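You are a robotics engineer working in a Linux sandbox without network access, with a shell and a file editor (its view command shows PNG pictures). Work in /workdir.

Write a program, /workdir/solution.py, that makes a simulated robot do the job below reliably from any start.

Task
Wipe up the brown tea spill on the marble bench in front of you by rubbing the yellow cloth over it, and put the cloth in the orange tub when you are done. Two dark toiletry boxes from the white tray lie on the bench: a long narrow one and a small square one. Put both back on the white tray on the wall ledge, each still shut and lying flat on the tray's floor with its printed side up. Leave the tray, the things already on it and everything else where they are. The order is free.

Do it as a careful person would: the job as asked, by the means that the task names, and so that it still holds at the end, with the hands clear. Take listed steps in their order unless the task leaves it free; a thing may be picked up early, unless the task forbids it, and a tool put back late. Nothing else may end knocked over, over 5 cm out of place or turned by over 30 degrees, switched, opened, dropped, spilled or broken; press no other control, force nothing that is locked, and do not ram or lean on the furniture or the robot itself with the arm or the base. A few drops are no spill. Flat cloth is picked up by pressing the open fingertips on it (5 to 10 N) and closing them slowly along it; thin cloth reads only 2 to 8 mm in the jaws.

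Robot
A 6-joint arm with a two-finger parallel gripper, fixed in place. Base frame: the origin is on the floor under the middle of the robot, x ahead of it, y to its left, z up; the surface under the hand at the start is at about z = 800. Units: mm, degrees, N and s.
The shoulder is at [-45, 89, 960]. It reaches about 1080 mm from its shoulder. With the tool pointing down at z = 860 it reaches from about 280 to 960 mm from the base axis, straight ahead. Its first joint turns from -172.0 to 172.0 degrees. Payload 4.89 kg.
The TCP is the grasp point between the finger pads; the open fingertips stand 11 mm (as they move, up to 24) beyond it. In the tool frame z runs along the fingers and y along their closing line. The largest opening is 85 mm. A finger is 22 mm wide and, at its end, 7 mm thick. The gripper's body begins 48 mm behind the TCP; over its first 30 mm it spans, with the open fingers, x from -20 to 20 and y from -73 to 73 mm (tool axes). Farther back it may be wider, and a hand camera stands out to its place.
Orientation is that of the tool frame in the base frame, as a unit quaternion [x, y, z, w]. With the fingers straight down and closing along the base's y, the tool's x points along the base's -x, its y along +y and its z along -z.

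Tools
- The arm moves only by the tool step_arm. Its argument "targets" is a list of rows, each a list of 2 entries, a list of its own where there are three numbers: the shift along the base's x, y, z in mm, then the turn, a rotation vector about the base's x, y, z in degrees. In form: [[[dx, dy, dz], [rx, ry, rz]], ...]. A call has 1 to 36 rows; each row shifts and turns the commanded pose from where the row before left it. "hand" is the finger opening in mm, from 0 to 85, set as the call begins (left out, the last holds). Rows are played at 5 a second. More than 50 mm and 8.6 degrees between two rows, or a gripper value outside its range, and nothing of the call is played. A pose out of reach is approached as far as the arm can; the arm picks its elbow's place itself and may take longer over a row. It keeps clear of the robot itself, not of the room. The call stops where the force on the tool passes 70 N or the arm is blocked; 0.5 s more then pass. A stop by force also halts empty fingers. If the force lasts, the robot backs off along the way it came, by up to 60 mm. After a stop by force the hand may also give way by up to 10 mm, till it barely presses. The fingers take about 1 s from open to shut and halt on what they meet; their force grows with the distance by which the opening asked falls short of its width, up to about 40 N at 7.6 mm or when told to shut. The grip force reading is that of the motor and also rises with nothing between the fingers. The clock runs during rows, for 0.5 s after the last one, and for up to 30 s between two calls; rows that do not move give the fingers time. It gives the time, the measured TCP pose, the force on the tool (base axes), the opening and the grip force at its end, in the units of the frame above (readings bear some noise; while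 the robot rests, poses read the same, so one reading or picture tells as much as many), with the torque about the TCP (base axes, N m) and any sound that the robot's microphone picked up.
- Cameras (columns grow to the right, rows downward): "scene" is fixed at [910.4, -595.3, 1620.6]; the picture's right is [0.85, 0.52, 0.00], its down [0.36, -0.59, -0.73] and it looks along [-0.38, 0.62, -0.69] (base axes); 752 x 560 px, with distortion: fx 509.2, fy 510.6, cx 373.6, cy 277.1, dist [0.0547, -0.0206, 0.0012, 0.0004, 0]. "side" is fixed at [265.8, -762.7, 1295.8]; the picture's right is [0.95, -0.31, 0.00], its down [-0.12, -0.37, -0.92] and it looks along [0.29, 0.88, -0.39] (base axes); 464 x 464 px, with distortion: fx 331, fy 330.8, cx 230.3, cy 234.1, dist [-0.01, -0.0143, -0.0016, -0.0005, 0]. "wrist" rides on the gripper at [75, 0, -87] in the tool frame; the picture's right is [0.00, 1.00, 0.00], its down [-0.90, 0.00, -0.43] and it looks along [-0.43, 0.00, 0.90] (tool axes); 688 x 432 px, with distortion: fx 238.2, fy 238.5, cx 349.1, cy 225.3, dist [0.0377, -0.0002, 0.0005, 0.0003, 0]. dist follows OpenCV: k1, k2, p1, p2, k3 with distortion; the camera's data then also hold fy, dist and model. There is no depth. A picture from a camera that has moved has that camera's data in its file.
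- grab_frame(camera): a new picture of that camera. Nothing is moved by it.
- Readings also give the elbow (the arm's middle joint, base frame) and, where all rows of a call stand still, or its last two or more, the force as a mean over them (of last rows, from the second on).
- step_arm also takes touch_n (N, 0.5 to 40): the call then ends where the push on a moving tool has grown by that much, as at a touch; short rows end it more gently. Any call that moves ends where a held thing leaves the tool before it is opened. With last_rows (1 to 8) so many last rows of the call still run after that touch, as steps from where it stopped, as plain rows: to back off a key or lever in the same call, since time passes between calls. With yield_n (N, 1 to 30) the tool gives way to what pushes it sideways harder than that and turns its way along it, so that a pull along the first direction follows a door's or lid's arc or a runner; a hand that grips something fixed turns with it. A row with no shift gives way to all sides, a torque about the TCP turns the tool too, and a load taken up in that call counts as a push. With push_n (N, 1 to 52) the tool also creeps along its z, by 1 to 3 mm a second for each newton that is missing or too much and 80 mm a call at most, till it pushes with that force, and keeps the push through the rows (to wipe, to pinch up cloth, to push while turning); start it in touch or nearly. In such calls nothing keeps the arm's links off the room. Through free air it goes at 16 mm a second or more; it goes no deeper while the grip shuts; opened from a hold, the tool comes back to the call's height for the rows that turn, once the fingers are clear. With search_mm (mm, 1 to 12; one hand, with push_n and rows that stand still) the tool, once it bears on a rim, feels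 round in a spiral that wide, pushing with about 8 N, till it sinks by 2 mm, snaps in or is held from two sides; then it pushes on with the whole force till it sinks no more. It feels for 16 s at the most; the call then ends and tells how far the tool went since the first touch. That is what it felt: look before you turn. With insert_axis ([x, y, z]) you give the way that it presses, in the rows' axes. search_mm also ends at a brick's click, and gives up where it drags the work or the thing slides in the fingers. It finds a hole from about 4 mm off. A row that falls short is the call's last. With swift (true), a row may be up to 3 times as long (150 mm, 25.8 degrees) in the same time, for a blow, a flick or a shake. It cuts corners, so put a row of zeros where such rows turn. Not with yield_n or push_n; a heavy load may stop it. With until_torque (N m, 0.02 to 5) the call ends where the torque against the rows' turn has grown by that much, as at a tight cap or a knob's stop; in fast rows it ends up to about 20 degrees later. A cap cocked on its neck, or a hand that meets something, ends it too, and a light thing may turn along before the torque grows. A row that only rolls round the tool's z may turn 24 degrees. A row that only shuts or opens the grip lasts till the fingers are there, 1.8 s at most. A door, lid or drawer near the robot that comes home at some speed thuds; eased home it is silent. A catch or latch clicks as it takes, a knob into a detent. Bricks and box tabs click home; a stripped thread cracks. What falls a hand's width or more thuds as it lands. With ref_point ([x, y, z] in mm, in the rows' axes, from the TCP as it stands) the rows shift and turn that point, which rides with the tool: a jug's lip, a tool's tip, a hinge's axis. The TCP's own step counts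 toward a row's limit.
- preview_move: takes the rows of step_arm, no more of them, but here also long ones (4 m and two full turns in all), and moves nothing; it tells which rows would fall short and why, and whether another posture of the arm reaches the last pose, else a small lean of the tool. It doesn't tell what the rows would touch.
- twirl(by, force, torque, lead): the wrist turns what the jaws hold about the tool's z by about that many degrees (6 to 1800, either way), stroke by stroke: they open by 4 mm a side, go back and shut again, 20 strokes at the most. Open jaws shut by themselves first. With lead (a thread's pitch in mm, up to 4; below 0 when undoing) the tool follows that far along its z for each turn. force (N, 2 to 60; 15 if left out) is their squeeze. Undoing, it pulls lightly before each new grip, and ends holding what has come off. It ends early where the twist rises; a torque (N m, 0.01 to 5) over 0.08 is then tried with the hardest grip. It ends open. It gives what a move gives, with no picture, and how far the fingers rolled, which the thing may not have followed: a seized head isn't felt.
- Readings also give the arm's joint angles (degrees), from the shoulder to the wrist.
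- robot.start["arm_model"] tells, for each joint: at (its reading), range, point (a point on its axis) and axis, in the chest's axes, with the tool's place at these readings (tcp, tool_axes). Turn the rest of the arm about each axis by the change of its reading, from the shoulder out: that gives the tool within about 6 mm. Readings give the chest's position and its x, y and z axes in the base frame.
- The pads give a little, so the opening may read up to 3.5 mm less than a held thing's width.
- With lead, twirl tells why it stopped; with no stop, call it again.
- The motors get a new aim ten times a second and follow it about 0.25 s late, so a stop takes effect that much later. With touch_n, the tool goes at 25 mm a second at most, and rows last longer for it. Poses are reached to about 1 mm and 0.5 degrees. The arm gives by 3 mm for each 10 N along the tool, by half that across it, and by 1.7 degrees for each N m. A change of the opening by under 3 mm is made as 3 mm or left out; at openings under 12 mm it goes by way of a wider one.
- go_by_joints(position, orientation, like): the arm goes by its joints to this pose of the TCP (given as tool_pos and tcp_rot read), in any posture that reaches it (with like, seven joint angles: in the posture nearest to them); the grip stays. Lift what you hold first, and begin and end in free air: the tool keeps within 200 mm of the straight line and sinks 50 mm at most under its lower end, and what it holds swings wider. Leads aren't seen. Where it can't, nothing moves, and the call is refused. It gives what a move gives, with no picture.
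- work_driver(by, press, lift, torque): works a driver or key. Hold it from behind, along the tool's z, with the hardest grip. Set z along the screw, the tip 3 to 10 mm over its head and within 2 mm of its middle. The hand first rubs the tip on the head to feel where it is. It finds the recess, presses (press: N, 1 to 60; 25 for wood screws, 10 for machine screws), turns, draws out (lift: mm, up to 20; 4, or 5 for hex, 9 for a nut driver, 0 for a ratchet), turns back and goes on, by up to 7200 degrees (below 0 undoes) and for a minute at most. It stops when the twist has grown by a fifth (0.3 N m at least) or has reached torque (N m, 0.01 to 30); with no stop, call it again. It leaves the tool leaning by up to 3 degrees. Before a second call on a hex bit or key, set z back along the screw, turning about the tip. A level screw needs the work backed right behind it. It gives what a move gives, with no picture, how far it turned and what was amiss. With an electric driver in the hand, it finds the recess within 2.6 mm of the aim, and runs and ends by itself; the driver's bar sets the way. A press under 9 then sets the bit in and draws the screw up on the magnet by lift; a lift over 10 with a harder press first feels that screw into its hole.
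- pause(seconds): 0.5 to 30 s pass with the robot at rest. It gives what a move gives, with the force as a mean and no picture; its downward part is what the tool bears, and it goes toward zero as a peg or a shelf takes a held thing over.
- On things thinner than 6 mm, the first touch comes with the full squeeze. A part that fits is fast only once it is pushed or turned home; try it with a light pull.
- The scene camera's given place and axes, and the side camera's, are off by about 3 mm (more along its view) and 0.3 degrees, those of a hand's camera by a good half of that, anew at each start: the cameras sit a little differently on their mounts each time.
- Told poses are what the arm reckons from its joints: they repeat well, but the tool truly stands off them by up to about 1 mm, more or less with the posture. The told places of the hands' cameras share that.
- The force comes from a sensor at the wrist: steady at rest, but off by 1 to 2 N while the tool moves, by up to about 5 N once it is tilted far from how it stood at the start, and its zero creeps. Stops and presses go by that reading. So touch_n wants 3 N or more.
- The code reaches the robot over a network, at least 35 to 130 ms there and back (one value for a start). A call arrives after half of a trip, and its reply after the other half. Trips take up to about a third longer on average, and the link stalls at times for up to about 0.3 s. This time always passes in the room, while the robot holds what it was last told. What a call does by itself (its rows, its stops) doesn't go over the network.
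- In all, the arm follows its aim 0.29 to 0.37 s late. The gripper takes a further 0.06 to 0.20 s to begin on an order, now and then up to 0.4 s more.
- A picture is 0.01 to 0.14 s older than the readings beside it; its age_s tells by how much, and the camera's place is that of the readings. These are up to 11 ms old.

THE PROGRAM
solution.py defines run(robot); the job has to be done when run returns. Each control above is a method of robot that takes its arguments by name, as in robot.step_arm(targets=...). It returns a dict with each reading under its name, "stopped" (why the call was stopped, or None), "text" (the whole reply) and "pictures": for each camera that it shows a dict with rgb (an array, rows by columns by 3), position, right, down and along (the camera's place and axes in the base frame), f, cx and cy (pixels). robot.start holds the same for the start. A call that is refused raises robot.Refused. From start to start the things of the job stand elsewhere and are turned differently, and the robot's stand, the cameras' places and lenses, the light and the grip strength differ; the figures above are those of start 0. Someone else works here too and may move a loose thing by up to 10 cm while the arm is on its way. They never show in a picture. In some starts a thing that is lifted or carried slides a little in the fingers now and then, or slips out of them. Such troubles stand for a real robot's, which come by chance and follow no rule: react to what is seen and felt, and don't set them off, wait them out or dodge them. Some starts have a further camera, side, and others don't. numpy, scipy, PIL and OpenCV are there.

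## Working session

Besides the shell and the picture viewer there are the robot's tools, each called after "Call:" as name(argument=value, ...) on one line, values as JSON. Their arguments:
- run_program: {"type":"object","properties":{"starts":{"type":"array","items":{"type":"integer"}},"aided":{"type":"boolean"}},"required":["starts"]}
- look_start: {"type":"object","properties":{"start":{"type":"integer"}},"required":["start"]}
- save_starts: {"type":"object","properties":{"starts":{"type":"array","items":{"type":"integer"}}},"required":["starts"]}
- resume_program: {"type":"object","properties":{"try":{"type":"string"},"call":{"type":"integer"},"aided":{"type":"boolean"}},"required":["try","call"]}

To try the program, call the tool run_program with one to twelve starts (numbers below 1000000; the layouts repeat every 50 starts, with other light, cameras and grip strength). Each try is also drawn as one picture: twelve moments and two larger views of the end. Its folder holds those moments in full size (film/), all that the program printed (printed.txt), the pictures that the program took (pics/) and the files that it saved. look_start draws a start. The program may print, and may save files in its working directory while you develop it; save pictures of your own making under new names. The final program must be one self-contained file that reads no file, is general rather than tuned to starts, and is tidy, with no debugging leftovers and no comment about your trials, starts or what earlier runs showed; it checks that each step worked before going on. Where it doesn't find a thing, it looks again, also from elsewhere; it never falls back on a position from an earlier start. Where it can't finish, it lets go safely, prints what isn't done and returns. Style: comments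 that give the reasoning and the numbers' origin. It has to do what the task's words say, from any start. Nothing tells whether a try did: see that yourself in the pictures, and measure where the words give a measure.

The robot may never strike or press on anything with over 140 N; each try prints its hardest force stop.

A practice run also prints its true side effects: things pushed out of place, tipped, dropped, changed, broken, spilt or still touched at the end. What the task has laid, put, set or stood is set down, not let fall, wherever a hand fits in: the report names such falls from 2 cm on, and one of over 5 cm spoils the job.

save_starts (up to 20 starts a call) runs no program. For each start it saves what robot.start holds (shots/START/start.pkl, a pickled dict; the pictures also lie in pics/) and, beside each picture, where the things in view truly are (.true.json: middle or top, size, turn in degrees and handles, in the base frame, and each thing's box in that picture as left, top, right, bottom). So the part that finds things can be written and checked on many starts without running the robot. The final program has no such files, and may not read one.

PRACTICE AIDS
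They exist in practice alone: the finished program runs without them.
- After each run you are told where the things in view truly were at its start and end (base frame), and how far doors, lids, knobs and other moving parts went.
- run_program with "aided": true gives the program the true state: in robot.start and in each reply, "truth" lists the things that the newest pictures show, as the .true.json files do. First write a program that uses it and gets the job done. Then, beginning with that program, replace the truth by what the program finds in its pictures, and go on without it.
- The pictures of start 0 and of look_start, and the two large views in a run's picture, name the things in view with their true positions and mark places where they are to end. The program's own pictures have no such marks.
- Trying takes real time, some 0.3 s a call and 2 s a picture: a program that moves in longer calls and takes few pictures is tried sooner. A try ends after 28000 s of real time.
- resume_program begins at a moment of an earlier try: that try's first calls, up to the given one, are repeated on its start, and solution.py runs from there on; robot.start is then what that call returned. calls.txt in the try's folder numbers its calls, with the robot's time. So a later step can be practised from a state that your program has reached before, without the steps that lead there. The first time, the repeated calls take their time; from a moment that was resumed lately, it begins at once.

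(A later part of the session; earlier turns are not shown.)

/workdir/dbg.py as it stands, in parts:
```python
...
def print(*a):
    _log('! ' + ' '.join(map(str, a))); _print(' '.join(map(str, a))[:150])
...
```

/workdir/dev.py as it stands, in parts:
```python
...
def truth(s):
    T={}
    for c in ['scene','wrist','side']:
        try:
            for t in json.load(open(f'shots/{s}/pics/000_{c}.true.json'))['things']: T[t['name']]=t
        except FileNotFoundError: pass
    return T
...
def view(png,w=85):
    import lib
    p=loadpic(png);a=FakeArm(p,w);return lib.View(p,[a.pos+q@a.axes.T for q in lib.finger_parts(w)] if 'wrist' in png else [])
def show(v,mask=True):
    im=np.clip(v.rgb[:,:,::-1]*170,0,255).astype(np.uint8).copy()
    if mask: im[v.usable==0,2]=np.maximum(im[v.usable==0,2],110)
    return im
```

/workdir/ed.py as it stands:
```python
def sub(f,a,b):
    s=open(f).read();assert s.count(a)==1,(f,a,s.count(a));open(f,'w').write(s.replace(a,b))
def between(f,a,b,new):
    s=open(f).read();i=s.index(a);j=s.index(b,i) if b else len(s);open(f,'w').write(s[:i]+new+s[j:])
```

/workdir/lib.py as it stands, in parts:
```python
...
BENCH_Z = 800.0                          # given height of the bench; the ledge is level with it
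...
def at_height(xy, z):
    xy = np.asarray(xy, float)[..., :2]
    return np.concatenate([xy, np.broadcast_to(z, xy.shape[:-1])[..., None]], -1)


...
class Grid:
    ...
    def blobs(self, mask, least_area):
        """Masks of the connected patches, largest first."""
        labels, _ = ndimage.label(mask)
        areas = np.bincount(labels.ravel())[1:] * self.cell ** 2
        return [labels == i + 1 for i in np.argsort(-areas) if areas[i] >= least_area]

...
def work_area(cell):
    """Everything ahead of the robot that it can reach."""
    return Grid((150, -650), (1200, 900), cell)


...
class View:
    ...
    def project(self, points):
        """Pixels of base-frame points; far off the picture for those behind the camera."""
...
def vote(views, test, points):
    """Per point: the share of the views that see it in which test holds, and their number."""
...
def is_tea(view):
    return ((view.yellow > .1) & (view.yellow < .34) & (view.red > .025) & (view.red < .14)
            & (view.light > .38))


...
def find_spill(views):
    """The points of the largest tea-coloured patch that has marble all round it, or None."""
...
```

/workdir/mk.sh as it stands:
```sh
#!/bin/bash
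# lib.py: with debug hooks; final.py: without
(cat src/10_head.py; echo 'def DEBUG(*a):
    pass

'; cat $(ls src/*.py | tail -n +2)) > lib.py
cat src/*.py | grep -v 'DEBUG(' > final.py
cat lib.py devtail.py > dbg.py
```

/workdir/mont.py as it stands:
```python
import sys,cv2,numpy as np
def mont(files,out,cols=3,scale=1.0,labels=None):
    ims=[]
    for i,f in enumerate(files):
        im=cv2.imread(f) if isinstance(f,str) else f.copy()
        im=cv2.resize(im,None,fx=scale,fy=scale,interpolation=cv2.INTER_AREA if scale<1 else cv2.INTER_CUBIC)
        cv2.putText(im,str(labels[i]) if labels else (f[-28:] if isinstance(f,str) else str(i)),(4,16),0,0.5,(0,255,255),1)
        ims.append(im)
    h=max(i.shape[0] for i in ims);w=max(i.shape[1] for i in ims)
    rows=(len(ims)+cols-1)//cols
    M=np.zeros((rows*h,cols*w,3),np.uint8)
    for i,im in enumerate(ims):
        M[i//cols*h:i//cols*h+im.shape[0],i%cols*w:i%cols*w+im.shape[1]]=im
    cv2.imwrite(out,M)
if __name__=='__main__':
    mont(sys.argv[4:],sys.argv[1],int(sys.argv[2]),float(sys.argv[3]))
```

Call:
run_program(starts=[11,12,13,14,15,16,17,18])

```text
start 11: the program ran to its end; ended at 221 s after 116 calls; force stops 0; side effects: none; picture: runs/007_start11/film.png
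truly, at the start (base frame, mm): microfibre cloth middle [375.0, 502.0, 811.0], its own corners [[290.0, 532.0, 803.0], [297.0, 515.0, 806.0], [284.0, 503.0, 804.0], [292.0, 528.0, 821.0]], 30% lying open; cleaning tub middle [693.0, 541.0, 841.0], turned -47.0 degrees; soap box middle [570.0, -60.0, 808.0], turned -90.0 degrees; amenity tray middle [995.0, 171.0, 808.0], turned -173.0 degrees; dental kit box middle [430.0, -100.0, 810.0], turned -90.0 degrees; lid middle [690.0, -130.0, 849.0], turned -90.0 degrees; tumbler middle [595.0, -180.0, 846.0], turned -90.0 degrees; lid middle [685.0, -170.0, 849.0], turned -90.0 degrees; measuring jug middle [626.0, -280.0, 873.0], turned 180.0 degrees; soap wrapper middle [634.0, -119.0, 807.0], its own corners [[605.0, -94.0, 800.0], [604.0, -143.0, 800.0], [664.0, -144.0, 800.0], [665.0, -95.0, 800.0]], 70% lying open; bath gel miniature middle [690.0, -130.0, 827.0], turned -90.0 degrees; lotion miniature middle [685.0, -170.0, 827.0], turned -90.0 degrees; glass cloth middle [645.0, 53.0, 811.0], its own corners [[584.0, 114.0, 803.0], [580.0, 104.0, 808.0], [566.0, 95.0, 811.0], [587.0, 115.0, 818.0]], 28% lying open; soap wrapper middle [702.0, -211.0, 807.0], its own corners [[680.0, -243.0, 800.0], [729.0, -239.0, 800.0], [723.0, -179.0, 800.0], [675.0, -183.0, 800.0]], 69% lying open; nail brush middle [595.0, 180.0, 817.0], turned -96.0 degrees
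truly, at the end (base frame, mm): microfibre cloth middle [733.0, 491.0, 827.0], its own corners [[696.0, 483.0, 808.0], [670.0, 508.0, 808.0], [653.0, 498.0, 808.0], [663.0, 519.0, 819.0]], 23% lying open; cleaning tub middle [693.0, 541.0, 841.0], turned -47.0 degrees; soap box middle [922.0, 129.0, 811.0], turned -83.0 degrees; amenity tray middle [995.0, 171.0, 808.0], turned -173.0 degrees; dental kit box middle [973.0, 200.0, 813.0], turned 7.0 degrees; dental kit box flap middle [878.0, 188.0, 813.0], turned to 0.0 degrees (shut 0.0, open 88.0); soap box flap middle [918.0, 155.0, 811.0], turned to 0.0 degrees (shut 0.0, open 88.0); sponge middle [680.0, 195.0, 816.0]; shower cap box middle [1022.0, 123.0, 811.0], turned -178.0 degrees; fan switch middle [1123.0, 175.0, 1313.0], turned to -9.0 degrees (shut -9.0, open 9.0); light switch middle [1123.0, 203.0, 1315.0], turned to 9.0 degrees (shut -9.0, open 9.0); glass cloth middle [645.0, 53.0, 811.0], its own corners [[584.0, 114.0, 803.0], [580.0, 104.0, 808.0], [566.0, 95.0, 811.0], [587.0, 115.0, 818.0]], 28% lying open; nail brush middle [595.0, 180.0, 817.0], turned -96.0 degrees; shampoo miniature middle [1115.0, 141.0, 813.0], turned -173.0 degrees; lid middle [1118.0, 119.0, 813.0], turned -173.0 degrees; basin plug middle [590.0, 265.0, 813.0], turned -90.0 degrees
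truly, parts that move: dental kit box flap turns from 0 (shut) to 88 (open) degrees: 0 at the start, 0 to 0 on the way, 0 at the end; soap box flap turns from 0 (shut) to 88 (open) degrees: 0 at the start, 0 to 0 on the way, 0 at the end; spray trigger turns from 0 (shut) to 20 (open) degrees: -0 at the start, -0 to -0 on the way, -0 at the end; fan switch turns from -9 (shut) to 9 (open) degrees: -9 at the start, -9 to -9 on the way, -9 at the end; light switch turns from -9 (shut) to 9 (open) degrees: 9 at the start, 9 to 9 on the way, 9 at the end; basin tap lever turns from 0 (shut) to 25 (open) degrees: -0 at the start, -0 to -0 on the way, -0 at the end; tap collar turns from -45 (shut) to 45 (open) degrees: -0 at the start, -0 to -0 on the way, -0 at the end; shower cap box flap turns from 0 (shut) to 88 (open) degrees: 0 at the start, 0 to 0 on the way, 0 at the end
All done.

start 12: the program ran to its end; ended at 263 s after 134 calls; force stops 0; side effects: none; picture: runs/007_start12/film.png
truly, at the start (base frame, mm): microfibre cloth middle [325.0, 452.0, 811.0], its own corners [[240.0, 482.0, 803.0], [247.0, 465.0, 806.0], [234.0, 453.0, 804.0], [242.0, 478.0, 821.0]], 30% lying open; cleaning tub middle [643.0, 491.0, 841.0], turned -47.0 degrees; soap box middle [520.0, -110.0, 808.0], turned -90.0 degrees; amenity tray middle [946.0, -38.0, 808.0], turned 161.0 degrees; dental kit box middle [380.0, -150.0, 810.0], turned -90.0 degrees; glass cloth middle [595.0, 3.0, 811.0], its own corners [[534.0, 64.0, 803.0], [530.0, 54.0, 808.0], [516.0, 45.0, 811.0], [537.0, 65.0, 818.0]], 28% lying open; nail brush middle [545.0, 130.0, 817.0], turned -96.0 degrees; sponge middle [630.0, 145.0, 816.0]; lid middle [640.0, -180.0, 849.0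], turned -90.0 degrees; soap box flap middle [520.0, -83.0, 808.0], turned to 0.0 degrees (shut 0.0, open 88.0); bath gel miniature middle [640.0, -180.0, 827.0], turned -90.0 degrees; lid middle [635.0, -220.0, 849.0], turned -90.0 degrees; soap wrapper middle [584.0, -169.0, 807.0], its own corners [[555.0, -144.0, 800.0], [554.0, -193.0, 800.0], [614.0, -194.0, 800.0], [615.0, -145.0, 800.0]], 70% lying open; lotion miniature middle [635.0, -220.0, 827.0], turned -90.0 degrees; basin plug middle [540.0, 215.0, 813.0], turned -90.0 degrees; tumbler middle [545.0, -230.0, 846.0], turned -90.0 degrees
truly, at the end (base frame, mm): microfibre cloth middle [689.0, 438.0, 829.0], its own corners [[644.0, 428.0, 808.0], [639.0, 431.0, 811.0], [609.0, 439.0, 809.0], [620.0, 457.0, 812.0]], 22% lying open; cleaning tub middle [643.0, 491.0, 841.0], turned -47.0 degrees; soap box middle [878.0, -51.0, 811.0], turned 71.0 degrees; amenity tray middle [946.0, -38.0, 808.0], turned 161.0 degrees; dental kit box middle [937.0, -7.0, 813.0], turned -19.0 degrees; soap box flap middle [869.0, -76.0, 811.0], turned to 0.0 degrees (shut 0.0, open 88.0); dental kit box flap middle [846.0, 24.0, 813.0], turned to 0.0 degrees (shut 0.0, open 88.0); shower cap box middle [949.0, -92.0, 811.0], turned 156.0 degrees; shower cap box flap middle [973.0, -103.0, 811.0], turned to 0.0 degrees (shut 0.0, open 88.0); shampoo miniature middle [1040.0, -118.0, 813.0], turned 161.0 degrees; lid middle [1033.0, -139.0, 813.0], turned 161.0 degrees; fan switch middle [1073.0, 125.0, 1313.0], turned to -9.0 degrees (shut -9.0, open 9.0); lid middle [640.0, -180.0, 849.0], turned -90.0 degrees; light switch middle [1073.0, 153.0, 1315.0], turned to 9.0 degrees (shut -9.0, open 9.0); bath gel miniature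 middle [640.0, -180.0, 827.0], turned -90.0 degrees; lid middle [635.0, -220.0, 849.0], turned -90.0 degrees
truly, parts that move: soap box flap turns from 0 (shut) to 88 (open) degrees: 0 at the start, 0 to 0 on the way, 0 at the end; dental kit box flap turns from 0 (shut) to 88 (open) degrees: 0 at the start, 0 to 0 on the way, 0 at the end; spray trigger turns from 0 (shut) to 20 (open) degrees: -0 at the start, -0 to -0 on the way, -0 at the end; fan switch turns from -9 (shut) to 9 (open) degrees: -9 at the start, -9 to -9 on the way, -9 at the end; light switch turns from -9 (shut) to 9 (open) degrees: 9 at the start, 9 to 9 on the way, 9 at the end; shower cap box flap turns from 0 (shut) to 88 (open) degrees: 0 at the start, 0 to 0 on the way, 0 at the end; basin tap lever turns from 0 (shut) to 25 (open) degrees: -0 at the start, -0 to -0 on the way, -0 at the end; tap collar turns from -45 (shut) to 45 (open) degrees: -0 at the start, -0 to -0 on the way, -0 at the end
All done.

start 13: the program ran to its end; ended at 381 s after 209 calls; force stops 0; side effects: yellow cloth was laid on the spill, not wiped over it; picture: runs/007_start13/film.png
truly, at the start (base frame, mm): microfibre cloth middle [325.0, 452.0, 811.0], its own corners [[240.0, 482.0, 803.0], [247.0, 465.0, 806.0], [234.0, 453.0, 804.0], [242.0, 478.0, 821.0]], 30% lying open; cleaning tub middle [643.0, 491.0, 841.0], turned -47.0 degrees; soap box middle [520.0, -110.0, 808.0], turned -90.0 degrees; amenity tray middle [920.0, 76.0, 808.0], turned 69.0 degrees; dental kit box middle [380.0, -150.0, 810.0], turned -90.0 degrees; soap box flap middle [520.0, -83.0, 808.0], turned to 0.0 degrees (shut 0.0, open 88.0); lid middle [640.0, -180.0, 849.0], turned -90.0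 degrees; glass cloth middle [595.0, 3.0, 811.0], its own corners [[534.0, 64.0, 803.0], [530.0, 54.0, 808.0], [516.0, 45.0, 811.0], [537.0, 65.0, 818.0]], 28% lying open; lid middle [635.0, -220.0, 849.0], turned -90.0 degrees; tumbler middle [545.0, -230.0, 846.0], turned -90.0 degrees; soap wrapper middle [584.0, -169.0, 807.0], its own corners [[555.0, -144.0, 800.0], [554.0, -193.0, 800.0], [614.0, -194.0, 800.0], [615.0, -145.0, 800.0]], 70% lying open; bath gel miniature middle [640.0, -180.0, 827.0], turned -90.0 degrees; nail brush middle [545.0, 130.0, 817.0], turned -96.0 degrees; lotion miniature middle [635.0, -220.0, 827.0], turned -90.0 degrees; measuring jug middle [576.0, -330.0, 873.0], turned 180.0 degrees
truly, at the end (base frame, mm): microfibre cloth middle [675.0, 450.0, 821.0], its own corners [[633.0, 465.0, 807.0], [604.0, 482.0, 822.0], [590.0, 460.0, 820.0], [607.0, 476.0, 840.0]], 28% lying open; cleaning tub middle [643.0, 491.0, 841.0], turned -47.0 degrees; soap box middle [914.0, 148.0, 811.0], turned -22.0 degrees; amenity tray middle [920.0, 76.0, 808.0], turned 69.0 degrees; dental kit box middle [934.0, 59.0, 813.0], turned 60.0 degrees; shower cap box middle [866.0, 75.0, 811.0], turned 64.0 degrees; shower cap box flap middle [854.0, 51.0, 811.0], turned to 0.0 degrees (shut 0.0, open 88.0); soap box flap middle [889.0, 158.0, 811.0], turned to 0.0 degrees (shut 0.0, open 88.0); shampoo miniature middle [836.0, -15.0, 813.0], turned 68.0 degrees; lid middle [816.0, -7.0, 813.0], turned 68.0 degrees; dental kit box flap middle [887.0, -25.0, 813.0], turned to 0.0 degrees (shut 0.0, open 88.0); fan switch middle [1073.0, 125.0, 1313.0], turned to -9.0 degrees (shut -9.0, open 9.0); light switch middle [1073.0, 153.0, 1315.0], turned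 to 9.0 degrees (shut -9.0, open 9.0); sponge middle [630.0, 145.0, 816.0]; glass cloth middle [595.0, 3.0, 811.0], its own corners [[534.0, 64.0, 803.0], [530.0, 54.0, 808.0], [516.0, 45.0, 811.0], [537.0, 65.0, 818.0]], 28% lying open; nail brush middle [545.0, 130.0, 817.0], turned -96.0 degrees
truly, parts that move: soap box flap turns from 0 (shut) to 88 (open) degrees: 0 at the start, 0 to 0 on the way, 0 at the end; dental kit box flap turns from 0 (shut) to 88 (open) degrees: 0 at the start, 0 to 0 on the way, 0 at the end; spray trigger turns from 0 (shut) to 20 (open) degrees: -0 at the start, -0 to -0 on the way, -0 at the end; shower cap box flap turns from 0 (shut) to 88 (open) degrees: 0 at the start, 0 to 0 on the way, 0 at the end; fan switch turns from -9 (shut) to 9 (open) degrees: -9 at the start, -9 to -9 on the way, -9 at the end; light switch turns from -9 (shut) to 9 (open) degrees: 9 at the start, 9 to 9 on the way, 9 at the end; basin tap lever turns from 0 (shut) to 25 (open) degrees: -0 at the start, -0 to -0 on the way, -0 at the end; tap collar turns from -45 (shut) to 45 (open) degrees: -0 at the start, -0 to -0 on the way, -0 at the end
wiping up the tea: the bench was not felt under the cloth
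wiping up the tea: the cloth is not where it was last seen
wiping up the tea: the bench was not felt under the cloth
wiping up the tea: the cloth is not where it was last seen
wiping up the tea: the bench was not felt under the cloth
putting the cloth in the tub: the cloth is not where it was last seen
Not done: wiping up the tea

start 14: the program ran to its end; ended at 415 s after 225 calls; force stops 0; side effects: yellow cloth was laid on the spill, not wiped over it; picture: runs/007_start14/film.png
truly, at the start (base frame, mm): microfibre cloth middle [325.0, 402.0, 811.0], its own corners [[240.0, 432.0, 803.0], [247.0, 414.0, 806.0], [234.0, 403.0, 804.0], [242.0, 428.0, 821.0]], 30% lying open; cleaning tub middle [644.0, 441.0, 841.0], turned -47.0 degrees; soap box middle [520.0, -160.0, 808.0], turned -90.0 degrees; amenity tray middle [949.0, -40.0, 808.0], turned 59.0 degrees; dental kit box middle [380.0, -200.0, 810.0], turned -90.0 degrees; spray cleaner middle [584.0, 555.0, 927.0], turned 90.0 degrees; toilet cloth middle [523.0, 259.0, 812.0], its own corners [[476.0, 316.0, 803.0], [471.0, 307.0, 808.0], [455.0, 299.0, 810.0], [474.0, 316.0, 820.0]], 28% lying open; basin plug middle [540.0, 165.0, 813.0], turned -90.0 degrees
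truly, at the end (base frame, mm): microfibre cloth middle [670.0, 400.0, 823.0], its own corners [[626.0, 414.0, 807.0], [602.0, 429.0, 823.0], [587.0, 407.0, 824.0], [604.0, 420.0, 837.0]], 27% lying open; cleaning tub middle [644.0, 441.0, 841.0], turned -47.0 degrees; soap box middle [957.0, 31.0, 811.0], turned -38.0 degrees; amenity tray middle [949.0, -40.0, 808.0], turned 59.0 degrees; dental kit box middle [961.0, -61.0, 813.0], turned 52.0 degrees; shower cap box flap middle [879.0, -54.0, 811.0], turned to 0.0 degrees (shut 0.0, open 88.0); shower cap box middle [895.0, -32.0, 811.0], turned 54.0 degrees; lid middle [832.0, -105.0, 813.0], turned 59.0 degrees; shampoo miniature middle [852.0, -117.0, 814.0], turned 59.0 degrees; dental kit box flap middle [902.0, -136.0, 813.0], turned to 0.0 degrees (shut 0.0, open 88.0); fan switch middle [1073.0, 75.0, 1313.0], turned to -9.0 degrees (shut -9.0, open 9.0); light switch middle [1073.0, 103.0, 1315.0], turned to 9.0 degrees (shut -9.0, open 9.0); sponge middle [630.0, 95.0, 816.0]; lid middle [640.0, -230.0, 849.0], turned -90.0 degrees; glass cloth middle [595.0, -47.0, 811.0], its own corners [[534.0, 14.0, 803.0], [530.0, 3.0, 808.0], [516.0, -6.0, 811.0], [537.0, 15.0, 818.0]], 28% lying open; bath gel miniature middle [640.0, -230.0, 827.0], turned -90.0 degrees
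truly, parts that move: dental kit box flap turns from 0 (shut) to 88 (open) degrees: 0 at the start, 0 to 0 on the way, 0 at the end; soap box flap turns from 0 (shut) to 88 (open) degrees: 0 at the start, 0 to 0 on the way, 0 at the end; shower cap box flap turns from 0 (shut) to 88 (open) degrees: 0 at the start, 0 to 0 on the way, 0 at the end; fan switch turns from -9 (shut) to 9 (open) degrees: -9 at the start, -9 to -9 on the way, -9 at the end; light switch turns from -9 (shut) to 9 (open) degrees: 9 at the start, 9 to 9 on the way, 9 at the end; spray trigger turns from 0 (shut) to 20 (open) degrees: -0 at the start, -0 to -0 on the way, -0 at the end; basin tap lever turns from 0 (shut) to 25 (open) degrees: -0 at the start, -0 to -0 on the way, -0 at the end; tap collar turns from -45 (shut) to 45 (open) degrees: -0 at the start, -0 to -0 on the way, -0 at the end
wiping up the tea: the bench was not felt under the cloth
wiping up the tea: the cloth is not where it was last seen
wiping up the tea: the bench was not felt under the cloth
wiping up the tea: the cloth is not where it was last seen
wiping up the tea: the bench was not felt under the cloth
putting the cloth in the tub: the cloth is not where it was last seen
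Not done: wiping up the tea

start 15: the program ran to its end; ended at 228 s after 117 calls; force stops 0; side effects: none; picture: runs/007_start15/film.png
truly, at the start (base frame, mm): microfibre cloth middle [375.0, 402.0, 811.0], its own corners [[290.0, 431.0, 803.0], [297.0, 414.0, 806.0], [284.0, 403.0, 804.0], [292.0, 428.0, 821.0]], 30% lying open; cleaning tub middle [694.0, 441.0, 841.0], turned -47.0 degrees; soap box middle [570.0, -160.0, 808.0], turned -90.0 degrees; amenity tray middle [1010.0, -40.0, 808.0], turned 71.0 degrees; dental kit box middle [430.0, -200.0, 810.0], turned -90.0 degrees; soap box flap middle [570.0, -133.0, 808.0], turned to 0.0 degrees (shut 0.0, open 88.0); lid middle [690.0, -230.0, 849.0], turned -90.0 degrees; tumbler middle [595.0, -280.0, 846.0], turned -90.0 degrees; lid middle [685.0, -270.0, 849.0], turned -90.0 degrees; glass cloth middle [645.0, -47.0, 811.0], its own corners [[584.0, 14.0, 803.0], [580.0, 3.0, 808.0], [566.0, -6.0, 811.0], [587.0, 15.0, 818.0]], 28% lying open; soap wrapper middle [634.0, -219.0, 807.0], its own corners [[605.0, -194.0, 800.0], [604.0, -243.0, 800.0], [664.0, -244.0, 800.0], [665.0, -196.0, 800.0]], 70% lying open; bath gel miniature middle [690.0, -230.0, 827.0], turned -90.0 degrees; lotion miniature middle [685.0, -270.0, 827.0], turned -90.0 degrees; measuring jug middle [626.0, -380.0, 873.0], turned 180.0 degrees; nail brush middle [595.0, 80.0, 817.0], turned -96.0 degrees; soap wrapper middle [702.0, -311.0, 807.0], its own corners [[680.0, -343.0, 800.0], [729.0, -339.0, 800.0], [723.0, -279.0, 800.0], [675.0, -283.0, 800.0]], 69% lying open
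truly, at the end (base frame, mm): microfibre cloth middle [727.0, 394.0, 825.0], its own corners [[677.0, 399.0, 808.0], [658.0, 409.0, 816.0], [644.0, 396.0, 815.0], [655.0, 418.0, 833.0]], 25% lying open; cleaning tub middle [694.0, 441.0, 841.0], turned -47.0 degrees; soap box middle [1010.0, 16.0, 811.0], turned -26.0 degrees; amenity tray middle [1010.0, -40.0, 808.0], turned 71.0 degrees; dental kit box middle [1037.0, -69.0, 813.0], turned 64.0 degrees; shower cap box flap middle [945.0, -68.0, 811.0], turned to 0.0 degrees (shut 0.0, open 88.0); shower cap box middle [956.0, -43.0, 811.0], turned 66.0 degrees; lid middle [909.0, -127.0, 813.0], turned 71.0 degrees; shampoo miniature middle [930.0, -135.0, 814.0], turned 71.0 degrees; soap box flap middle [986.0, 28.0, 811.0], turned to 0.0 degrees (shut 0.0, open 88.0); dental kit box flap middle [995.0, -155.0, 813.0], turned to 0.0 degrees (shut 0.0, open 88.0); sponge middle [680.0, 95.0, 816.0]; glass cloth middle [645.0, -47.0, 811.0], its own corners [[584.0, 14.0, 803.0], [580.0, 3.0, 808.0], [566.0, -6.0, 811.0], [587.0, 15.0, 818.0]], 28% lying open; lid middle [690.0, -230.0, 849.0], turned -90.0 degrees; fan switch middle [1123.0, 75.0, 1313.0], turned to -9.0 degrees (shut -9.0, open 9.0); light switch middle [1123.0, 103.0, 1315.0], turned to 9.0 degrees (shut -9.0, open 9.0)
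truly, parts that move: soap box flap turns from 0 (shut) to 88 (open) degrees: 0 at the start, 0 to 0 on the way, 0 at the end; dental kit box flap turns from 0 (shut) to 88 (open) degrees: 0 at the start, 0 to 0 on the way, 0 at the end; spray trigger turns from 0 (shut) to 20 (open) degrees: -0 at the start, -0 to -0 on the way, -0 at the end; shower cap box flap turns from 0 (shut) to 88 (open) degrees: 0 at the start, 0 to 0 on the way, 0 at the end; fan switch turns from -9 (shut) to 9 (open) degrees: -9 at the start, -9 to -9 on the way, -9 at the end; light switch turns from -9 (shut) to 9 (open) degrees: 9 at the start, 9 to 9 on the way, 9 at the end; basin tap lever turns from 0 (shut) to 25 (open) degrees: -0 at the start, -0 to -0 on the way, -0 at the end; tap collar turns from -45 (shut) to 45 (open) degrees: -0 at the start, -0 to -0 on the way, -0 at the end
All done.

start 16: the program ran to its end; ended at 231 s after 116 calls; force stops 0; side effects: none; picture: runs/007_start16/film.png
truly, at the start (base frame, mm): microfibre cloth middle [325.0, 452.0, 811.0], its own corners [[240.0, 482.0, 803.0], [247.0, 464.0, 806.0], [234.0, 453.0, 804.0], [242.0, 478.0, 821.0]], 30% lying open; cleaning tub middle [644.0, 491.0, 841.0], turned -47.0 degrees; soap box middle [520.0, -110.0, 808.0], turned -90.0 degrees; amenity tray middle [964.0, -27.0, 808.0], turned -113.0 degrees; dental kit box middle [380.0, -150.0, 810.0], turned -90.0 degrees; toilet cloth middle [523.0, 309.0, 812.0], its own corners [[476.0, 366.0, 803.0], [471.0, 357.0, 808.0], [455.0, 349.0, 810.0], [474.0, 366.0, 820.0]], 28% lying open; basin plug middle [540.0, 215.0, 813.0], turned -90.0 degrees; nail brush middle [545.0, 130.0, 817.0], turned -96.0 degrees
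truly, at the end (base frame, mm): microfibre cloth middle [682.0, 447.0, 825.0], its own corners [[633.0, 450.0, 808.0], [612.0, 465.0, 816.0], [597.0, 454.0, 816.0], [609.0, 474.0, 832.0]], 25% lying open; cleaning tub middle [644.0, 491.0, 841.0], turned -47.0 degrees; soap box middle [961.0, -112.0, 811.0], turned -24.0 degrees; amenity tray middle [964.0, -27.0, 808.0], turned -113.0 degrees; dental kit box middle [931.0, -28.0, 813.0], turned -114.0 degrees; soap box flap middle [936.0, -101.0, 811.0], turned to 0.0 degrees (shut 0.0, open 88.0); shower cap box middle [1018.0, -28.0, 811.0], turned -118.0 degrees; shampoo miniature middle [1051.0, 61.0, 813.0], turned -114.0 degrees; fan switch middle [1073.0, 125.0, 1313.0], turned to -9.0 degrees (shut -9.0, open 9.0); lid middle [1071.0, 52.0, 813.0], turned -114.0 degrees; light switch middle [1073.0, 153.0, 1315.0], turned to 9.0 degrees (shut -9.0, open 9.0); lid middle [640.0, -180.0, 849.0], turned -90.0 degrees; bath gel miniature middle [640.0, -180.0, 827.0], turned -90.0 degrees; glass cloth middle [595.0, 3.0, 811.0], its own corners [[534.0, 64.0, 803.0], [530.0, 53.0, 808.0], [516.0, 44.0, 811.0], [537.0, 65.0, 818.0]], 28% lying open; lid middle [635.0, -220.0, 849.0], turned -90.0 degrees; sponge middle [630.0, 145.0, 816.0]
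truly, parts that move: spray trigger turns from 0 (shut) to 20 (open) degrees: -0 at the start, -0 to -0 on the way, -0 at the end; dental kit box flap turns from 0 (shut) to 88 (open) degrees: 0 at the start, 0 to 0 on the way, 0 at the end; soap box flap turns from 0 (shut) to 88 (open) degrees: 0 at the start, 0 to 0 on the way, 0 at the end; fan switch turns from -9 (shut) to 9 (open) degrees: -9 at the start, -9 to -9 on the way, -9 at the end; light switch turns from -9 (shut) to 9 (open) degrees: 9 at the start, 9 to 9 on the way, 9 at the end; shower cap box flap turns from 0 (shut) to 88 (open) degrees: 0 at the start, 0 to 0 on the way, 0 at the end; basin tap lever turns from 0 (shut) to 25 (open) degrees: -0 at the start, -0 to -0 on the way, -0 at the end; tap collar turns from -45 (shut) to 45 (open) degrees: -0 at the start, -0 to -0 on the way, -0 at the end
All done.

start 17: the program ran to its end; ended at 226 s after 116 calls; force stops 0; side effects: none; picture: runs/007_start17/film.png
truly, at the start (base frame, mm): microfibre cloth middle [325.0, 402.0, 811.0], its own corners [[240.0, 432.0, 803.0], [247.0, 414.0, 806.0], [234.0, 403.0, 804.0], [242.0, 428.0, 821.0]], 30% lying open; cleaning tub middle [644.0, 441.0, 841.0], turned -47.0 degrees; soap box middle [520.0, -160.0, 808.0], turned -90.0 degrees; amenity tray middle [950.0, -51.0, 808.0], turned 128.0 degrees; dental kit box middle [380.0, -200.0, 810.0], turned -90.0 degrees; spray trigger middle [583.0, 587.0, 998.0], turned to -0.0 degrees (shut 0.0, open 20.0); spray cleaner middle [584.0, 555.0, 927.0], turned 90.0 degrees
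truly, at the end (base frame, mm): microfibre cloth middle [678.0, 406.0, 824.0], its own corners [[640.0, 399.0, 808.0], [606.0, 420.0, 814.0], [595.0, 407.0, 816.0], [606.0, 428.0, 832.0]], 25% lying open; cleaning tub middle [644.0, 441.0, 841.0], turned -47.0 degrees; soap box middle [889.0, -22.0, 811.0], turned 31.0 degrees; amenity tray middle [950.0, -51.0, 808.0], turned 128.0 degrees; dental kit box middle [967.0, -29.0, 813.0], turned -52.0 degrees; soap box flap middle [866.0, -35.0, 811.0], turned to 0.0 degrees (shut 0.0, open 88.0); shower cap box middle [923.0, -98.0, 811.0], turned 123.0 degrees; shower cap box flap middle [938.0, -121.0, 811.0], turned to 0.0 degrees (shut 0.0, open 88.0); dental kit box flap middle [908.0, 47.0, 813.0], turned to 0.0 degrees (shut 0.0, open 88.0); lid middle [968.0, -183.0, 813.0], turned 128.0 degrees; shampoo miniature middle [986.0, -170.0, 813.0], turned 128.0 degrees; fan switch middle [1073.0, 75.0, 1313.0], turned to -9.0 degrees (shut -9.0, open 9.0); light switch middle [1073.0, 103.0, 1315.0], turned to 9.0 degrees (shut -9.0, open 9.0); lid middle [640.0, -230.0, 849.0], turned -90.0 degrees; bath gel miniature middle [640.0, -230.0, 827.0], turned -90.0 degrees; glass cloth middle [595.0, -47.0, 811.0], its own corners [[534.0, 14.0, 803.0], [530.0, 3.0, 808.0], [516.0, -6.0, 811.0], [537.0, 15.0, 818.0]], 28% lying open
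truly, parts that move: spray trigger turns from 0 (shut) to 20 (open) degrees: -0 at the start, -0 to -0 on the way, -0 at the end; dental kit box flap turns from 0 (shut) to 88 (open) degrees: 0 at the start, 0 to 0 on the way, 0 at the end; soap box flap turns from 0 (shut) to 88 (open) degrees: 0 at the start, 0 to 0 on the way, 0 at the end; shower cap box flap turns from 0 (shut) to 88 (open) degrees: 0 at the start, 0 to 0 on the way, 0 at the end; fan switch turns from -9 (shut) to 9 (open) degrees: -9 at the start, -9 to -9 on the way, -9 at the end; light switch turns from -9 (shut) to 9 (open) degrees: 9 at the start, 9 to 9 on the way, 9 at the end; toilet lid turns from 0 (shut) to 54 (open) degrees: -0 at the start, -0 to -0 on the way, -0 at the end; basin tap lever turns from 0 (shut) to 25 (open) degrees: -0 at the start, -0 to -0 on the way, -0 at the end
All done.

start 18: the program ran to its end; ended at 386 s after 209 calls; force stops 0; side effects: yellow cloth was laid on the spill, not wiped over it; picture: runs/007_start18/film.png
truly, at the start (base frame, mm): microfibre cloth middle [325.0, 452.0, 811.0], its own corners [[240.0, 482.0, 803.0], [247.0, 464.0, 806.0], [234.0, 453.0, 804.0], [242.0, 478.0, 821.0]], 30% lying open; cleaning tub middle [644.0, 491.0, 841.0], turned -47.0 degrees; soap box middle [520.0, -110.0, 808.0], turned -90.0 degrees; amenity tray middle [902.0, 46.0, 808.0], turned 97.0 degrees; dental kit box middle [380.0, -150.0, 810.0], turned -90.0 degrees; nail brush middle [545.0, 130.0, 817.0], turned -96.0 degrees; glass cloth middle [595.0, 3.0, 811.0], its own corners [[534.0, 64.0, 803.0], [530.0, 53.0, 808.0], [516.0, 44.0, 811.0], [537.0, 65.0, 818.0]], 28% lying open; sponge middle [630.0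, 145.0, 816.0]; basin plug middle [540.0, 215.0, 813.0], turned -90.0 degrees; soap box flap middle [520.0, -83.0, 808.0], turned to 0.0 degrees (shut 0.0, open 88.0); lid middle [640.0, -180.0, 849.0], turned -90.0 degrees; dental kit box flap middle [380.0, -54.0, 810.0], turned to 0.0 degrees (shut 0.0, open 88.0); toilet cloth middle [523.0, 309.0, 812.0], its own corners [[476.0, 366.0, 803.0], [471.0, 357.0, 808.0], [455.0, 349.0, 810.0], [474.0, 366.0, 820.0]], 28% lying open; soap wrapper middle [584.0, -169.0, 807.0], its own corners [[555.0, -144.0, 800.0], [554.0, -193.0, 800.0], [614.0, -194.0, 800.0], [615.0, -146.0, 800.0]], 70% lying open; bath gel miniature middle [640.0, -180.0, 827.0], turned -90.0 degrees; lid middle [635.0, -220.0, 849.0], turned -90.0 degrees
truly, at the end (base frame, mm): microfibre cloth middle [678.0, 455.0, 827.0], its own corners [[653.0, 461.0, 808.0], [692.0, 525.0, 809.0], [676.0, 533.0, 817.0], [717.0, 514.0, 823.0]], 24% lying open; cleaning tub middle [644.0, 491.0, 841.0], turned -47.0 degrees; soap box middle [863.0, 102.0, 811.0], turned 7.0 degrees; amenity tray middle [902.0, 46.0, 808.0], turned 97.0 degrees; dental kit box middle [924.0, 62.0, 813.0], turned 90.0 degrees; shower cap box middle [855.0, 19.0, 811.0], turned 92.0 degrees; shower cap box flap middle [856.0, -8.0, 811.0], turned to 0.0 degrees (shut 0.0, open 88.0); soap box flap middle [836.0, 99.0, 811.0], turned to 0.0 degrees (shut 0.0, open 88.0); dental kit box flap middle [923.0, -34.0, 813.0], turned to 0.0 degrees (shut 0.0, open 88.0); shampoo miniature middle [873.0, -74.0, 814.0], turned 97.0 degrees; lid middle [850.0, -77.0, 813.0], turned 97.0 degrees; fan switch middle [1073.0, 125.0, 1313.0], turned to -9.0 degrees (shut -9.0, open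 9.0); light switch middle [1073.0, 153.0, 1315.0], turned to 9.0 degrees (shut -9.0, open 9.0); sponge middle [630.0, 145.0, 816.0]; glass cloth middle [595.0, 3.0, 811.0], its own corners [[534.0, 64.0, 803.0], [530.0, 53.0, 808.0], [516.0, 44.0, 811.0], [537.0, 65.0, 818.0]], 28% lying open; lid middle [640.0, -180.0, 849.0], turned -90.0 degrees
truly, parts that move: soap box flap turns from 0 (shut) to 88 (open) degrees: 0 at the start, 0 to 0 on the way, 0 at the end; dental kit box flap turns from 0 (shut) to 88 (open) degrees: 0 at the start, 0 to 0 on the way, 0 at the end; spray trigger turns from 0 (shut) to 20 (open) degrees: -0 at the start, -0 to -0 on the way, -0 at the end; shower cap box flap turns from 0 (shut) to 88 (open) degrees: 0 at the start, 0 to 0 on the way, 0 at the end; fan switch turns from -9 (shut) to 9 (open) degrees: -9 at the start, -9 to -9 on the way, -9 at the end; light switch turns from -9 (shut) to 9 (open) degrees: 9 at the start, 9 to 9 on the way, 9 at the end; basin tap lever turns from 0 (shut) to 25 (open) degrees: -0 at the start, -0 to -0 on the way, -0 at the end; tap collar turns from -45 (shut) to 45 (open) degrees: -0 at the start, -0 to -0 on the way, -0 at the end
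wiping up the tea: the bench was not felt under the cloth
wiping up the tea: the cloth is not where it was last seen
wiping up the tea: the bench was not felt under the cloth
wiping up the tea: the cloth is not where it was last seen
wiping up the tea: the bench was not felt under the cloth
putting the cloth in the tub: the cloth is not where it was last seen
Not done: wiping up the tea
```

```bash
cd /workdir && grep -v '^#' runs/007_start13/log.txt | sed -n 17,62p | cut -c1-130; echo; for s in 11 12 13 14 15 16 17 18; do grep -m1 "touch_n': 4" runs/007_start$s/log.txt | cut -c1-110; done; for s in 11 12 15; do grep  "push_n': 10" runs/007_start$s/log.txt | head -3| cut -c1-110; done;  grep -E '^[#!]' runs/007_start12/log.txt | head -8
```

```text
look wrist
16 {'hand': 85} -> 28.7 [379.8, 450.7, 1099.4] [0.4, 0.2, -0.1] w85.1 f0.0 b84  
look wrist
7 {'hand': 85.0} -> 30.9 [322.4, 452.0, 995.0] [0.3, 0.0, 0.2] w85.1 f0.1 b106  
5 {} -> 32.6 [322.4, 452.3, 885.5] [0.1, 0.2, 0.1] w85.1 f0.0 b115  
look wrist
3 {'touch_n': 5} -> 36.2 [322.5, 452.4, 824.4] [0.0, -0.3, 3.4] w85.5 f0.5 b118 stopped in row 3: the force on the tool changed by
3 {'push_n': 7} -> 37.5 [322.6, 452.4, 823.3] [-0.6, -0.7, 6.1] w85.5 f1.0 b118  
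2 {'push_n': 7, 'hand': 63.75} -> 39.4 [323.1, 452.9, 829.1] [0.2, 1.4, 9.3] w64.4 f3.4 b118  
2 {'push_n': 7, 'hand': 42.5} -> 41.2 [323.1, 452.8, 833.3] [0.0, 1.9, 8.7] w42.5 f2.3 b118  
2 {'push_n': 7, 'hand': 21.25} -> 43.6 [322.5, 452.7, 835.7] [1.3, 0.3, 7.4] w23.7 f11.5 b118  
2 {'push_n': 7, 'hand': 0.0} -> 44.9 [322.4, 452.7, 836.1] [-0.3, -0.8, 7.6] w18.9 f33.8 b118  
5 {} -> 46.6 [321.9, 451.2, 922.1] [0.5, 0.0, -0.7] w18.5 f33.3 b113  
5 {} -> 48.4 [321.8, 451.3, 1070.1] [0.2, 0.2, -0.3] w18.5 f33.4 b98  
25 {} -> 54.1 [148.7, -495.7, 1069.4] [0.4, 0.8, -0.3] w17.8 f31.8 b101  
8 {} -> 56.4 [150.7, -497.7, 875.3] [0.1, 0.0, -0.3] w17.8 f32.0 b119  
7 {'touch_n': 4} -> 59.5 [150.6, -496.6, 815.5] [0.2, 0.2, 0.0] w17.8 f31.7 b122  
! wiping up the tea: the bench was not felt under the cloth
1 {} -> 60.5 [150.6, -496.6, 815.5] [0.2, 0.2, -0.2] w17.8 f31.6 b122  
3 {} -> 61.8 [150.0, -496.6, 860.4] [0.0, 0.4, -0.6] w17.8 f32.1 b120  
7 {} -> 63.9 [150.4, -496.5, 1069.4] [-0.2, -0.2, -1.0] w17.8 f31.7 b101  
25 {} -> 70.3 [322.2, 453.1, 1069.5] [0.2, -0.4, -0.3] w17.0 f30.2 b98  
8 {} -> 72.7 [322.2, 452.4, 881.5] [0.3, -0.2, 0.0] w17.0 f30.1 b116  
17 {'touch_n': 4} -> 76.3 [322.9, 452.8, 842.8] [0.2, 0.0, 1.9] w17.0 f29.6 b117 stopped in row 16: the force on the tool changed 
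4 {'hand': 85} -> 78.6 [322.9, 452.7, 842.5] [0.3, -0.4, 0.3] w85.1 f0.1 b117  
4 {} -> 80.2 [322.2, 452.3, 887.0] [0.1, -0.1, -0.4] w85.1 f0.1 b115  
4 {} -> 81.7 [322.0, 452.4, 995.0] [0.2, 0.1, -0.5] w85.1 f0.1 b106  
25 {'hand': 85} -> 87.4 [209.8, -497.6, 1099.5] [0.3, 0.7, 0.1] w85.1 f0.1 b93  
look wrist
! wiping up the tea: the cloth is not where it was last seen
1 {} -> 88.4 [210.1, -497.3, 1099.7] [0.2, 0.8, 0.4] w85.1 f0.1 b93  
look scene
10 {'hand': 85} -> 91.2 [458.7, -220.1, 1130.3] [0.1, 0.0, 0.2] w85.1 f0.0 b93  
look wrist
9 {'hand': 85} -> 93.8 [458.6, 120.2, 1130.6] [0.1, 0.1, 0.1] w85.1 f0.1 b96  
look wrist
9 {'hand': 85} -> 96.6 [458.8, 459.7, 1129.0] [0.5, -0.7, 0.1] w85.1 f0.1 b70  
look wrist
look scene
3 {'hand': 85} -> 98.2 [376.1, 455.8, 1100.3] [0.6, -0.1, 0.1] w85.1 f0.0 b84  
look wrist
7 {'hand': 85.0} -> 100.4 [322.2, 450.8, 995.4] [0.5, 0.0, 0.1] w85.1 f0.0 b106  
5 {} -> 102.1 [321.9, 451.1, 885.1] [0.2, -0.2, 0.6] w85.1 f0.0 b115  
look wrist
3 {'touch_n': 5} -> 105.6 [322.6, 450.9, 825.9] [-0.1, -0.4, 3.9] w85.1 f0.5 b119 stopped in row 3: the force on the tool changed 
3 {'push_n': 7} -> 106.9 [322.7, 450.8, 825.3] [-0.8, -0.2, 5.2] w85.1 f0.2 b119  

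7 {'touch_n': 4} -> 56.4 [327.4, 192.4, 841.8] [0.0, -0.4, 2.6] w20.1 f17.2 b147 stopped in row 6: the force o
7 {'touch_n': 4} -> 60.4 [279.2, 145.4, 840.3] [0.0, -0.6, 2.1] w17.6 f26.9 b156 stopped in row 6: the force o
7 {'touch_n': 4} -> 59.5 [150.6, -496.6, 815.5] [0.2, 0.2, 0.0] w17.8 f31.7 b122  
7 {'touch_n': 4} -> 58.6 [149.9, -571.7, 815.1] [-0.1, 0.1, -0.1] w19.2 f20.0 b109  
7 {'touch_n': 4} -> 56.1 [324.3, 96.9, 841.2] [0.3, -0.6, 2.8] w19.2 f19.4 b153 stopped in row 6: the force on
6 {'touch_n': 4} -> 57.9 [275.8, 147.8, 840.7] [-0.5, 0.1, 3.1] w17.2 f34.8 b156 stopped in row 5: the force o
6 {'touch_n': 4} -> 55.5 [290.5, 103.1, 842.7] [-0.5, 0.0, 2.3] w16.8 f40.0 b156 stopped in row 5: the force o
6 {'touch_n': 4} -> 60.3 [149.8, -386.3, 815.4] [0.2, -0.6, -0.1] w17.3 f38.3 b138  
3 {'push_n': 10} -> 57.7 [327.7, 192.6, 839.8] [-0.7, -1.1, 6.3] w20.1 f17.6 b147  
36 {'push_n': 10} -> 65.6 [390.0, 290.7, 838.3] [-0.9, 3.4, 9.5] w20.4 f18.3 b131  
18 {'push_n': 10} -> 69.9 [411.5, 316.1, 838.2] [0.3, -3.8, 10.2] w20.1 f17.1 b126  
3 {'push_n': 10} -> 61.8 [279.4, 145.5, 837.6] [-0.4, -0.9, 7.8] w17.6 f26.6 b156  
36 {'push_n': 10} -> 69.8 [342.0, 239.0, 836.3] [0.0, 3.5, 8.8] w17.6 f27.5 b142  
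18 {'push_n': 10} -> 74.2 [363.0, 263.7, 836.3] [0.2, -4.1, 8.5] w17.6 f26.8 b137  
3 {'push_n': 10} -> 57.3 [324.4, 97.2, 838.5] [-0.8, -0.7, 6.9] w18.8 f19.4 b153  
36 {'push_n': 10} -> 65.2 [386.8, 191.1, 837.1] [0.1, 3.3, 8.2] w19.2 f19.7 b140  
18 {'push_n': 10} -> 69.4 [408.4, 215.7, 836.8] [-0.4, -4.1, 9.4] w18.8 f19.1 b136  
# tray [0.81, 0.56, 0.42, 0.08]
# tray [0.81, 0.11, 0.29, 0.17]
# tray at Place(xy=([945.5, -39.5]), yaw=160.7) [ 1.1  1.1 -2.7]
# box long box [ 380.7 -151.7  808.1] 90 1 0.91
# print [276, 589, 23]
# box long box [ 379.8 -193.1  795.3] 90 2 0.37
# box square box [ 520.4 -112.7  805.2] 2 3 0.88
# print [158, 499, 561]
```

```bash
cd /workdir && cat >> dev.py <<'E'
def survey(R):
    import glob
    fs=sorted(glob.glob(R+'/pics/*.png'));fs=[f for f in fs if '/000_' not in f][:5]
    return [view(f) for f in fs],fs
E
python - <<'E'
from dev import *
from lib import *
from mont import mont
ims=[]
for s in (13,18):
    V,fs=survey(f'runs/007_start{s}');print(fs)
    sp=find_spill(V);print(sp.min(0),sp.max(0),len(sp))
    for v in V[:4]:
        im=show(v);px=v.project(at_height(sp,800)).astype(int)
        im[is_tea(v)]=(255,0,255)
        cv2.polylines(im,[cv2.convexHull(px.astype(np.int32))],True,(0,255,0),1)
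        ims.append(im)
mont([ims[i] for i in (0,2,3,4,6,7)],'v/a.png',3,0.65)
E
```

```text
['runs/007_start13/pics/001_scene.png', 'runs/007_start13/pics/003_wrist.png', 'runs/007_start13/pics/005_wrist.png', 'runs/007_start13/pics/008_wrist.png', 'runs/007_start13/pics/009_scene.png']
[ 150 -482] [ 498 -248] 3111
['runs/007_start18/pics/001_scene.png', 'runs/007_start18/pics/003_wrist.png', 'runs/007_start18/pics/005_wrist.png', 'runs/007_start18/pics/008_wrist.png', 'runs/007_start18/pics/009_scene.png']
[ 150 -371] [ 201 -221] 751
```

View /workdir/v/a.png

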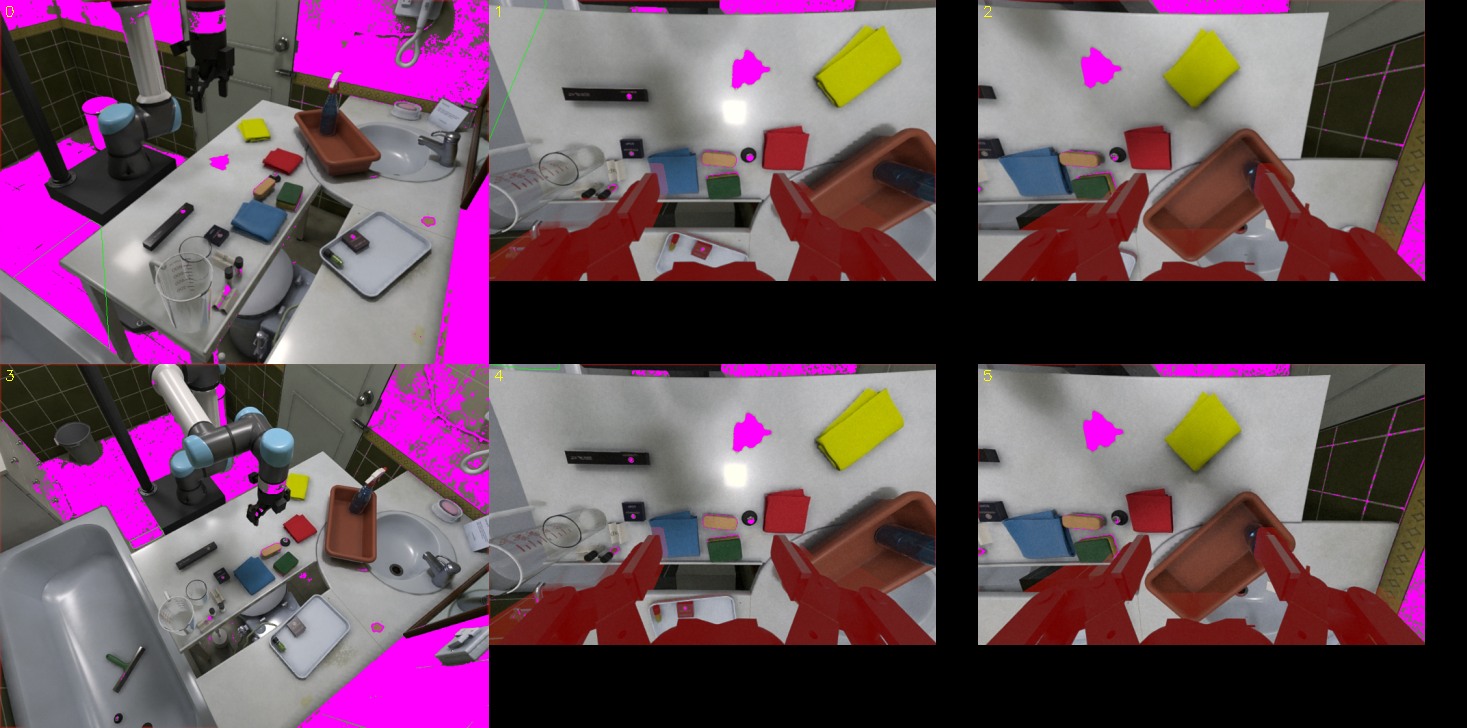

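```bash
cd /workdir && python - <<'E'
from ed import *
between('src/25_find.py','def find_spill','def best_matches','''def find_spill(views):
    """The points of the largest tea-coloured patch that has marble round it, or None.

    The floor tiles are tea-coloured too, but only a patch at the bench's height has the same
    outline in views from different places.
    """
    grid = work_area(3)
    points, patches = at_height(grid.xy, BENCH_Z), []
    for view in views:
        tea, marble = (vote([view], test, points)[0] > .5 for test in (is_tea, is_marble))
        for patch in grid.blobs(ndimage.binary_opening(tea, iterations=2), 1500):
            away = ndimage.distance_transform_edt(~patch) * grid.cell
            whole = min(away[[0, -1]].min(), away[:, [0, -1]].min()) > 20
            if whole and marble[(away > 10) & (away < 30)].mean() > .75:
                patches.append((view.position, tea & (away < 25)))       # with its thin tongues
    pairs = [((a & b).sum(), a | b) for (here, a), (there, b) in itertools.combinations(patches, 2)
             if np.linalg.norm(here - there) > 100 and (a & b).sum() > .6 * (a | b).sum()]
    return grid.xy[max(pairs, key=lambda pair: pair[0])[1]] if pairs else None


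''')
E
./mk.sh; cat > tspill.py <<'E'
from dev import *
from lib import *
import glob,time
for R in sorted(glob.glob('runs/00[567]_*')):
    V,fs=survey(R);t=time.time();sp=find_spill(V);s=int(R.split('start')[1]);o=np.array(truth(s)['soap box']['centre'][:2])-(520,-110) if 'soap box' in truth(s) else 0
    print(R,None if sp is None else ((sp.min(0)-o).round(),(sp.max(0)-o).round(),len(sp)),round(time.time()-t,1), find_spill(V[1:4]) is not None)
E
python tspill.py; diff <(grep -v '^#' runs/007_start12/log.txt | cut -d' ' -f2 ) <(grep -v '^#' runs/007_start16/log.txt | cut -d' ' -f2) | head -5; grep -nE '^[#!]' runs/007_start12/log.txt | grep -v '# grip' | cut -c1-150 | sed -n 8,30p
```

```text
runs/005_start1 (array([276., 160.]), array([360., 253.]), 542) 0.2 True
runs/006_start10 (array([277., 163.]), array([361., 256.]), 537) 0.1 True
runs/006_start2 (array([276., 158.]), array([360., 251.]), 536) 0.2 True
runs/006_start3 (array([276., 161.]), array([363., 254.]), 542) 0.2 True
runs/006_start6 (array([276., 159.]), array([360., 252.]), 547) 0.1 True
runs/006_start8 (array([273., 163.]), array([360., 253.]), 537) 0.1 True
runs/006_start9 (array([276., 161.]), array([360., 254.]), 523) 0.1 True
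runs/007_start11 (array([277., 161.]), array([361., 254.]), 541) 0.2 True
runs/007_start12 (array([276., 160.]), array([363., 250.]), 533) 0.1 True
runs/007_start13 (array([279., 160.]), array([363., 253.]), 542) 0.1 True
runs/007_start14 (array([276., 162.]), array([360., 252.]), 538) 0.1 True
runs/007_start15 (array([274., 162.]), array([358., 252.]), 532) 0.2 True
runs/007_start16 (array([273., 163.]), array([360., 253.]), 548) 0.2 True
runs/007_start17 (array([276., 162.]), array([363., 252.]), 540) 0.2 True
runs/007_start18 (array([273., 163.]), array([363., 256.]), 553) 0.1 True
10d9
< {}
111,127d109
< wrist
< {'hand':
25:# print [158, 499, 561]
26:# box square box [537.3 208.8 811. ] 58 46 0.31
55:# tea left 0
61:# tub Place(xy=([645, 485]), yaw=132) [591.  592.8] (Place(xy=([645, 485]), yaw=132), ([610.4, 541.2]))
69:# cloth in tub 8864 8864
78:# box long box [ 380.9 -150.6  810.8] 90 2 0.75
79:# print [562, 339, 301, 0]
87:# plan (2, 0, 0) Laying(cost=0.11652454229766271, place=Place(xy=([ 18., -28.]), yaw=-180.0), roll=0.0)
91:# hover [-0.9  1.1 -1.6] -0.1 1.0
99:# in hand [1.1 0.1 4.9] [-0.   0.2  0. ] 1.0 (Place(xy=([935. , -35.5]), yaw=160.7), 0.9010381390971522)
101:# touch -1.1095238095238074
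113:# tray [0.15, 0.89, 0.15, 0.12]
114:# tray at Place(xy=([945.5, -39.5]), yaw=160.7) [ 1.1  1.1 -2.7]
115:# lies long box [937.   -8.3 811.9] [-0.7 -1.2 -1.1] 2 0.94 15 0
116:# print [656, 484, 625, 579]
125:# box square box [ 521.1 -110.9  809.7] 0 1 0.87
126:# print [452, 453, 0, 0]
127:# box square box [ 711.9 -263.8  825.8] 90 1 0.33
140:# plan (3, 0, 0) Laying(cost=0.0002519526329050121, place=Place(xy=([60., 32.]), yaw=-90.0), roll=0.0)
144:# hover [-1.   0.4 -1.1] 0.3 1.0
152:# in hand [ 0.6 -1.  -1.5] [ 0.  -8.2 -0.1] 0.25 (Place(xy=([947.5, -36.5]), yaw=160.7), 0.8981188819521949)
154:# touch 1.011538461538521
166:# tray [0.12, 0.14, 0.12, 0.25]
```

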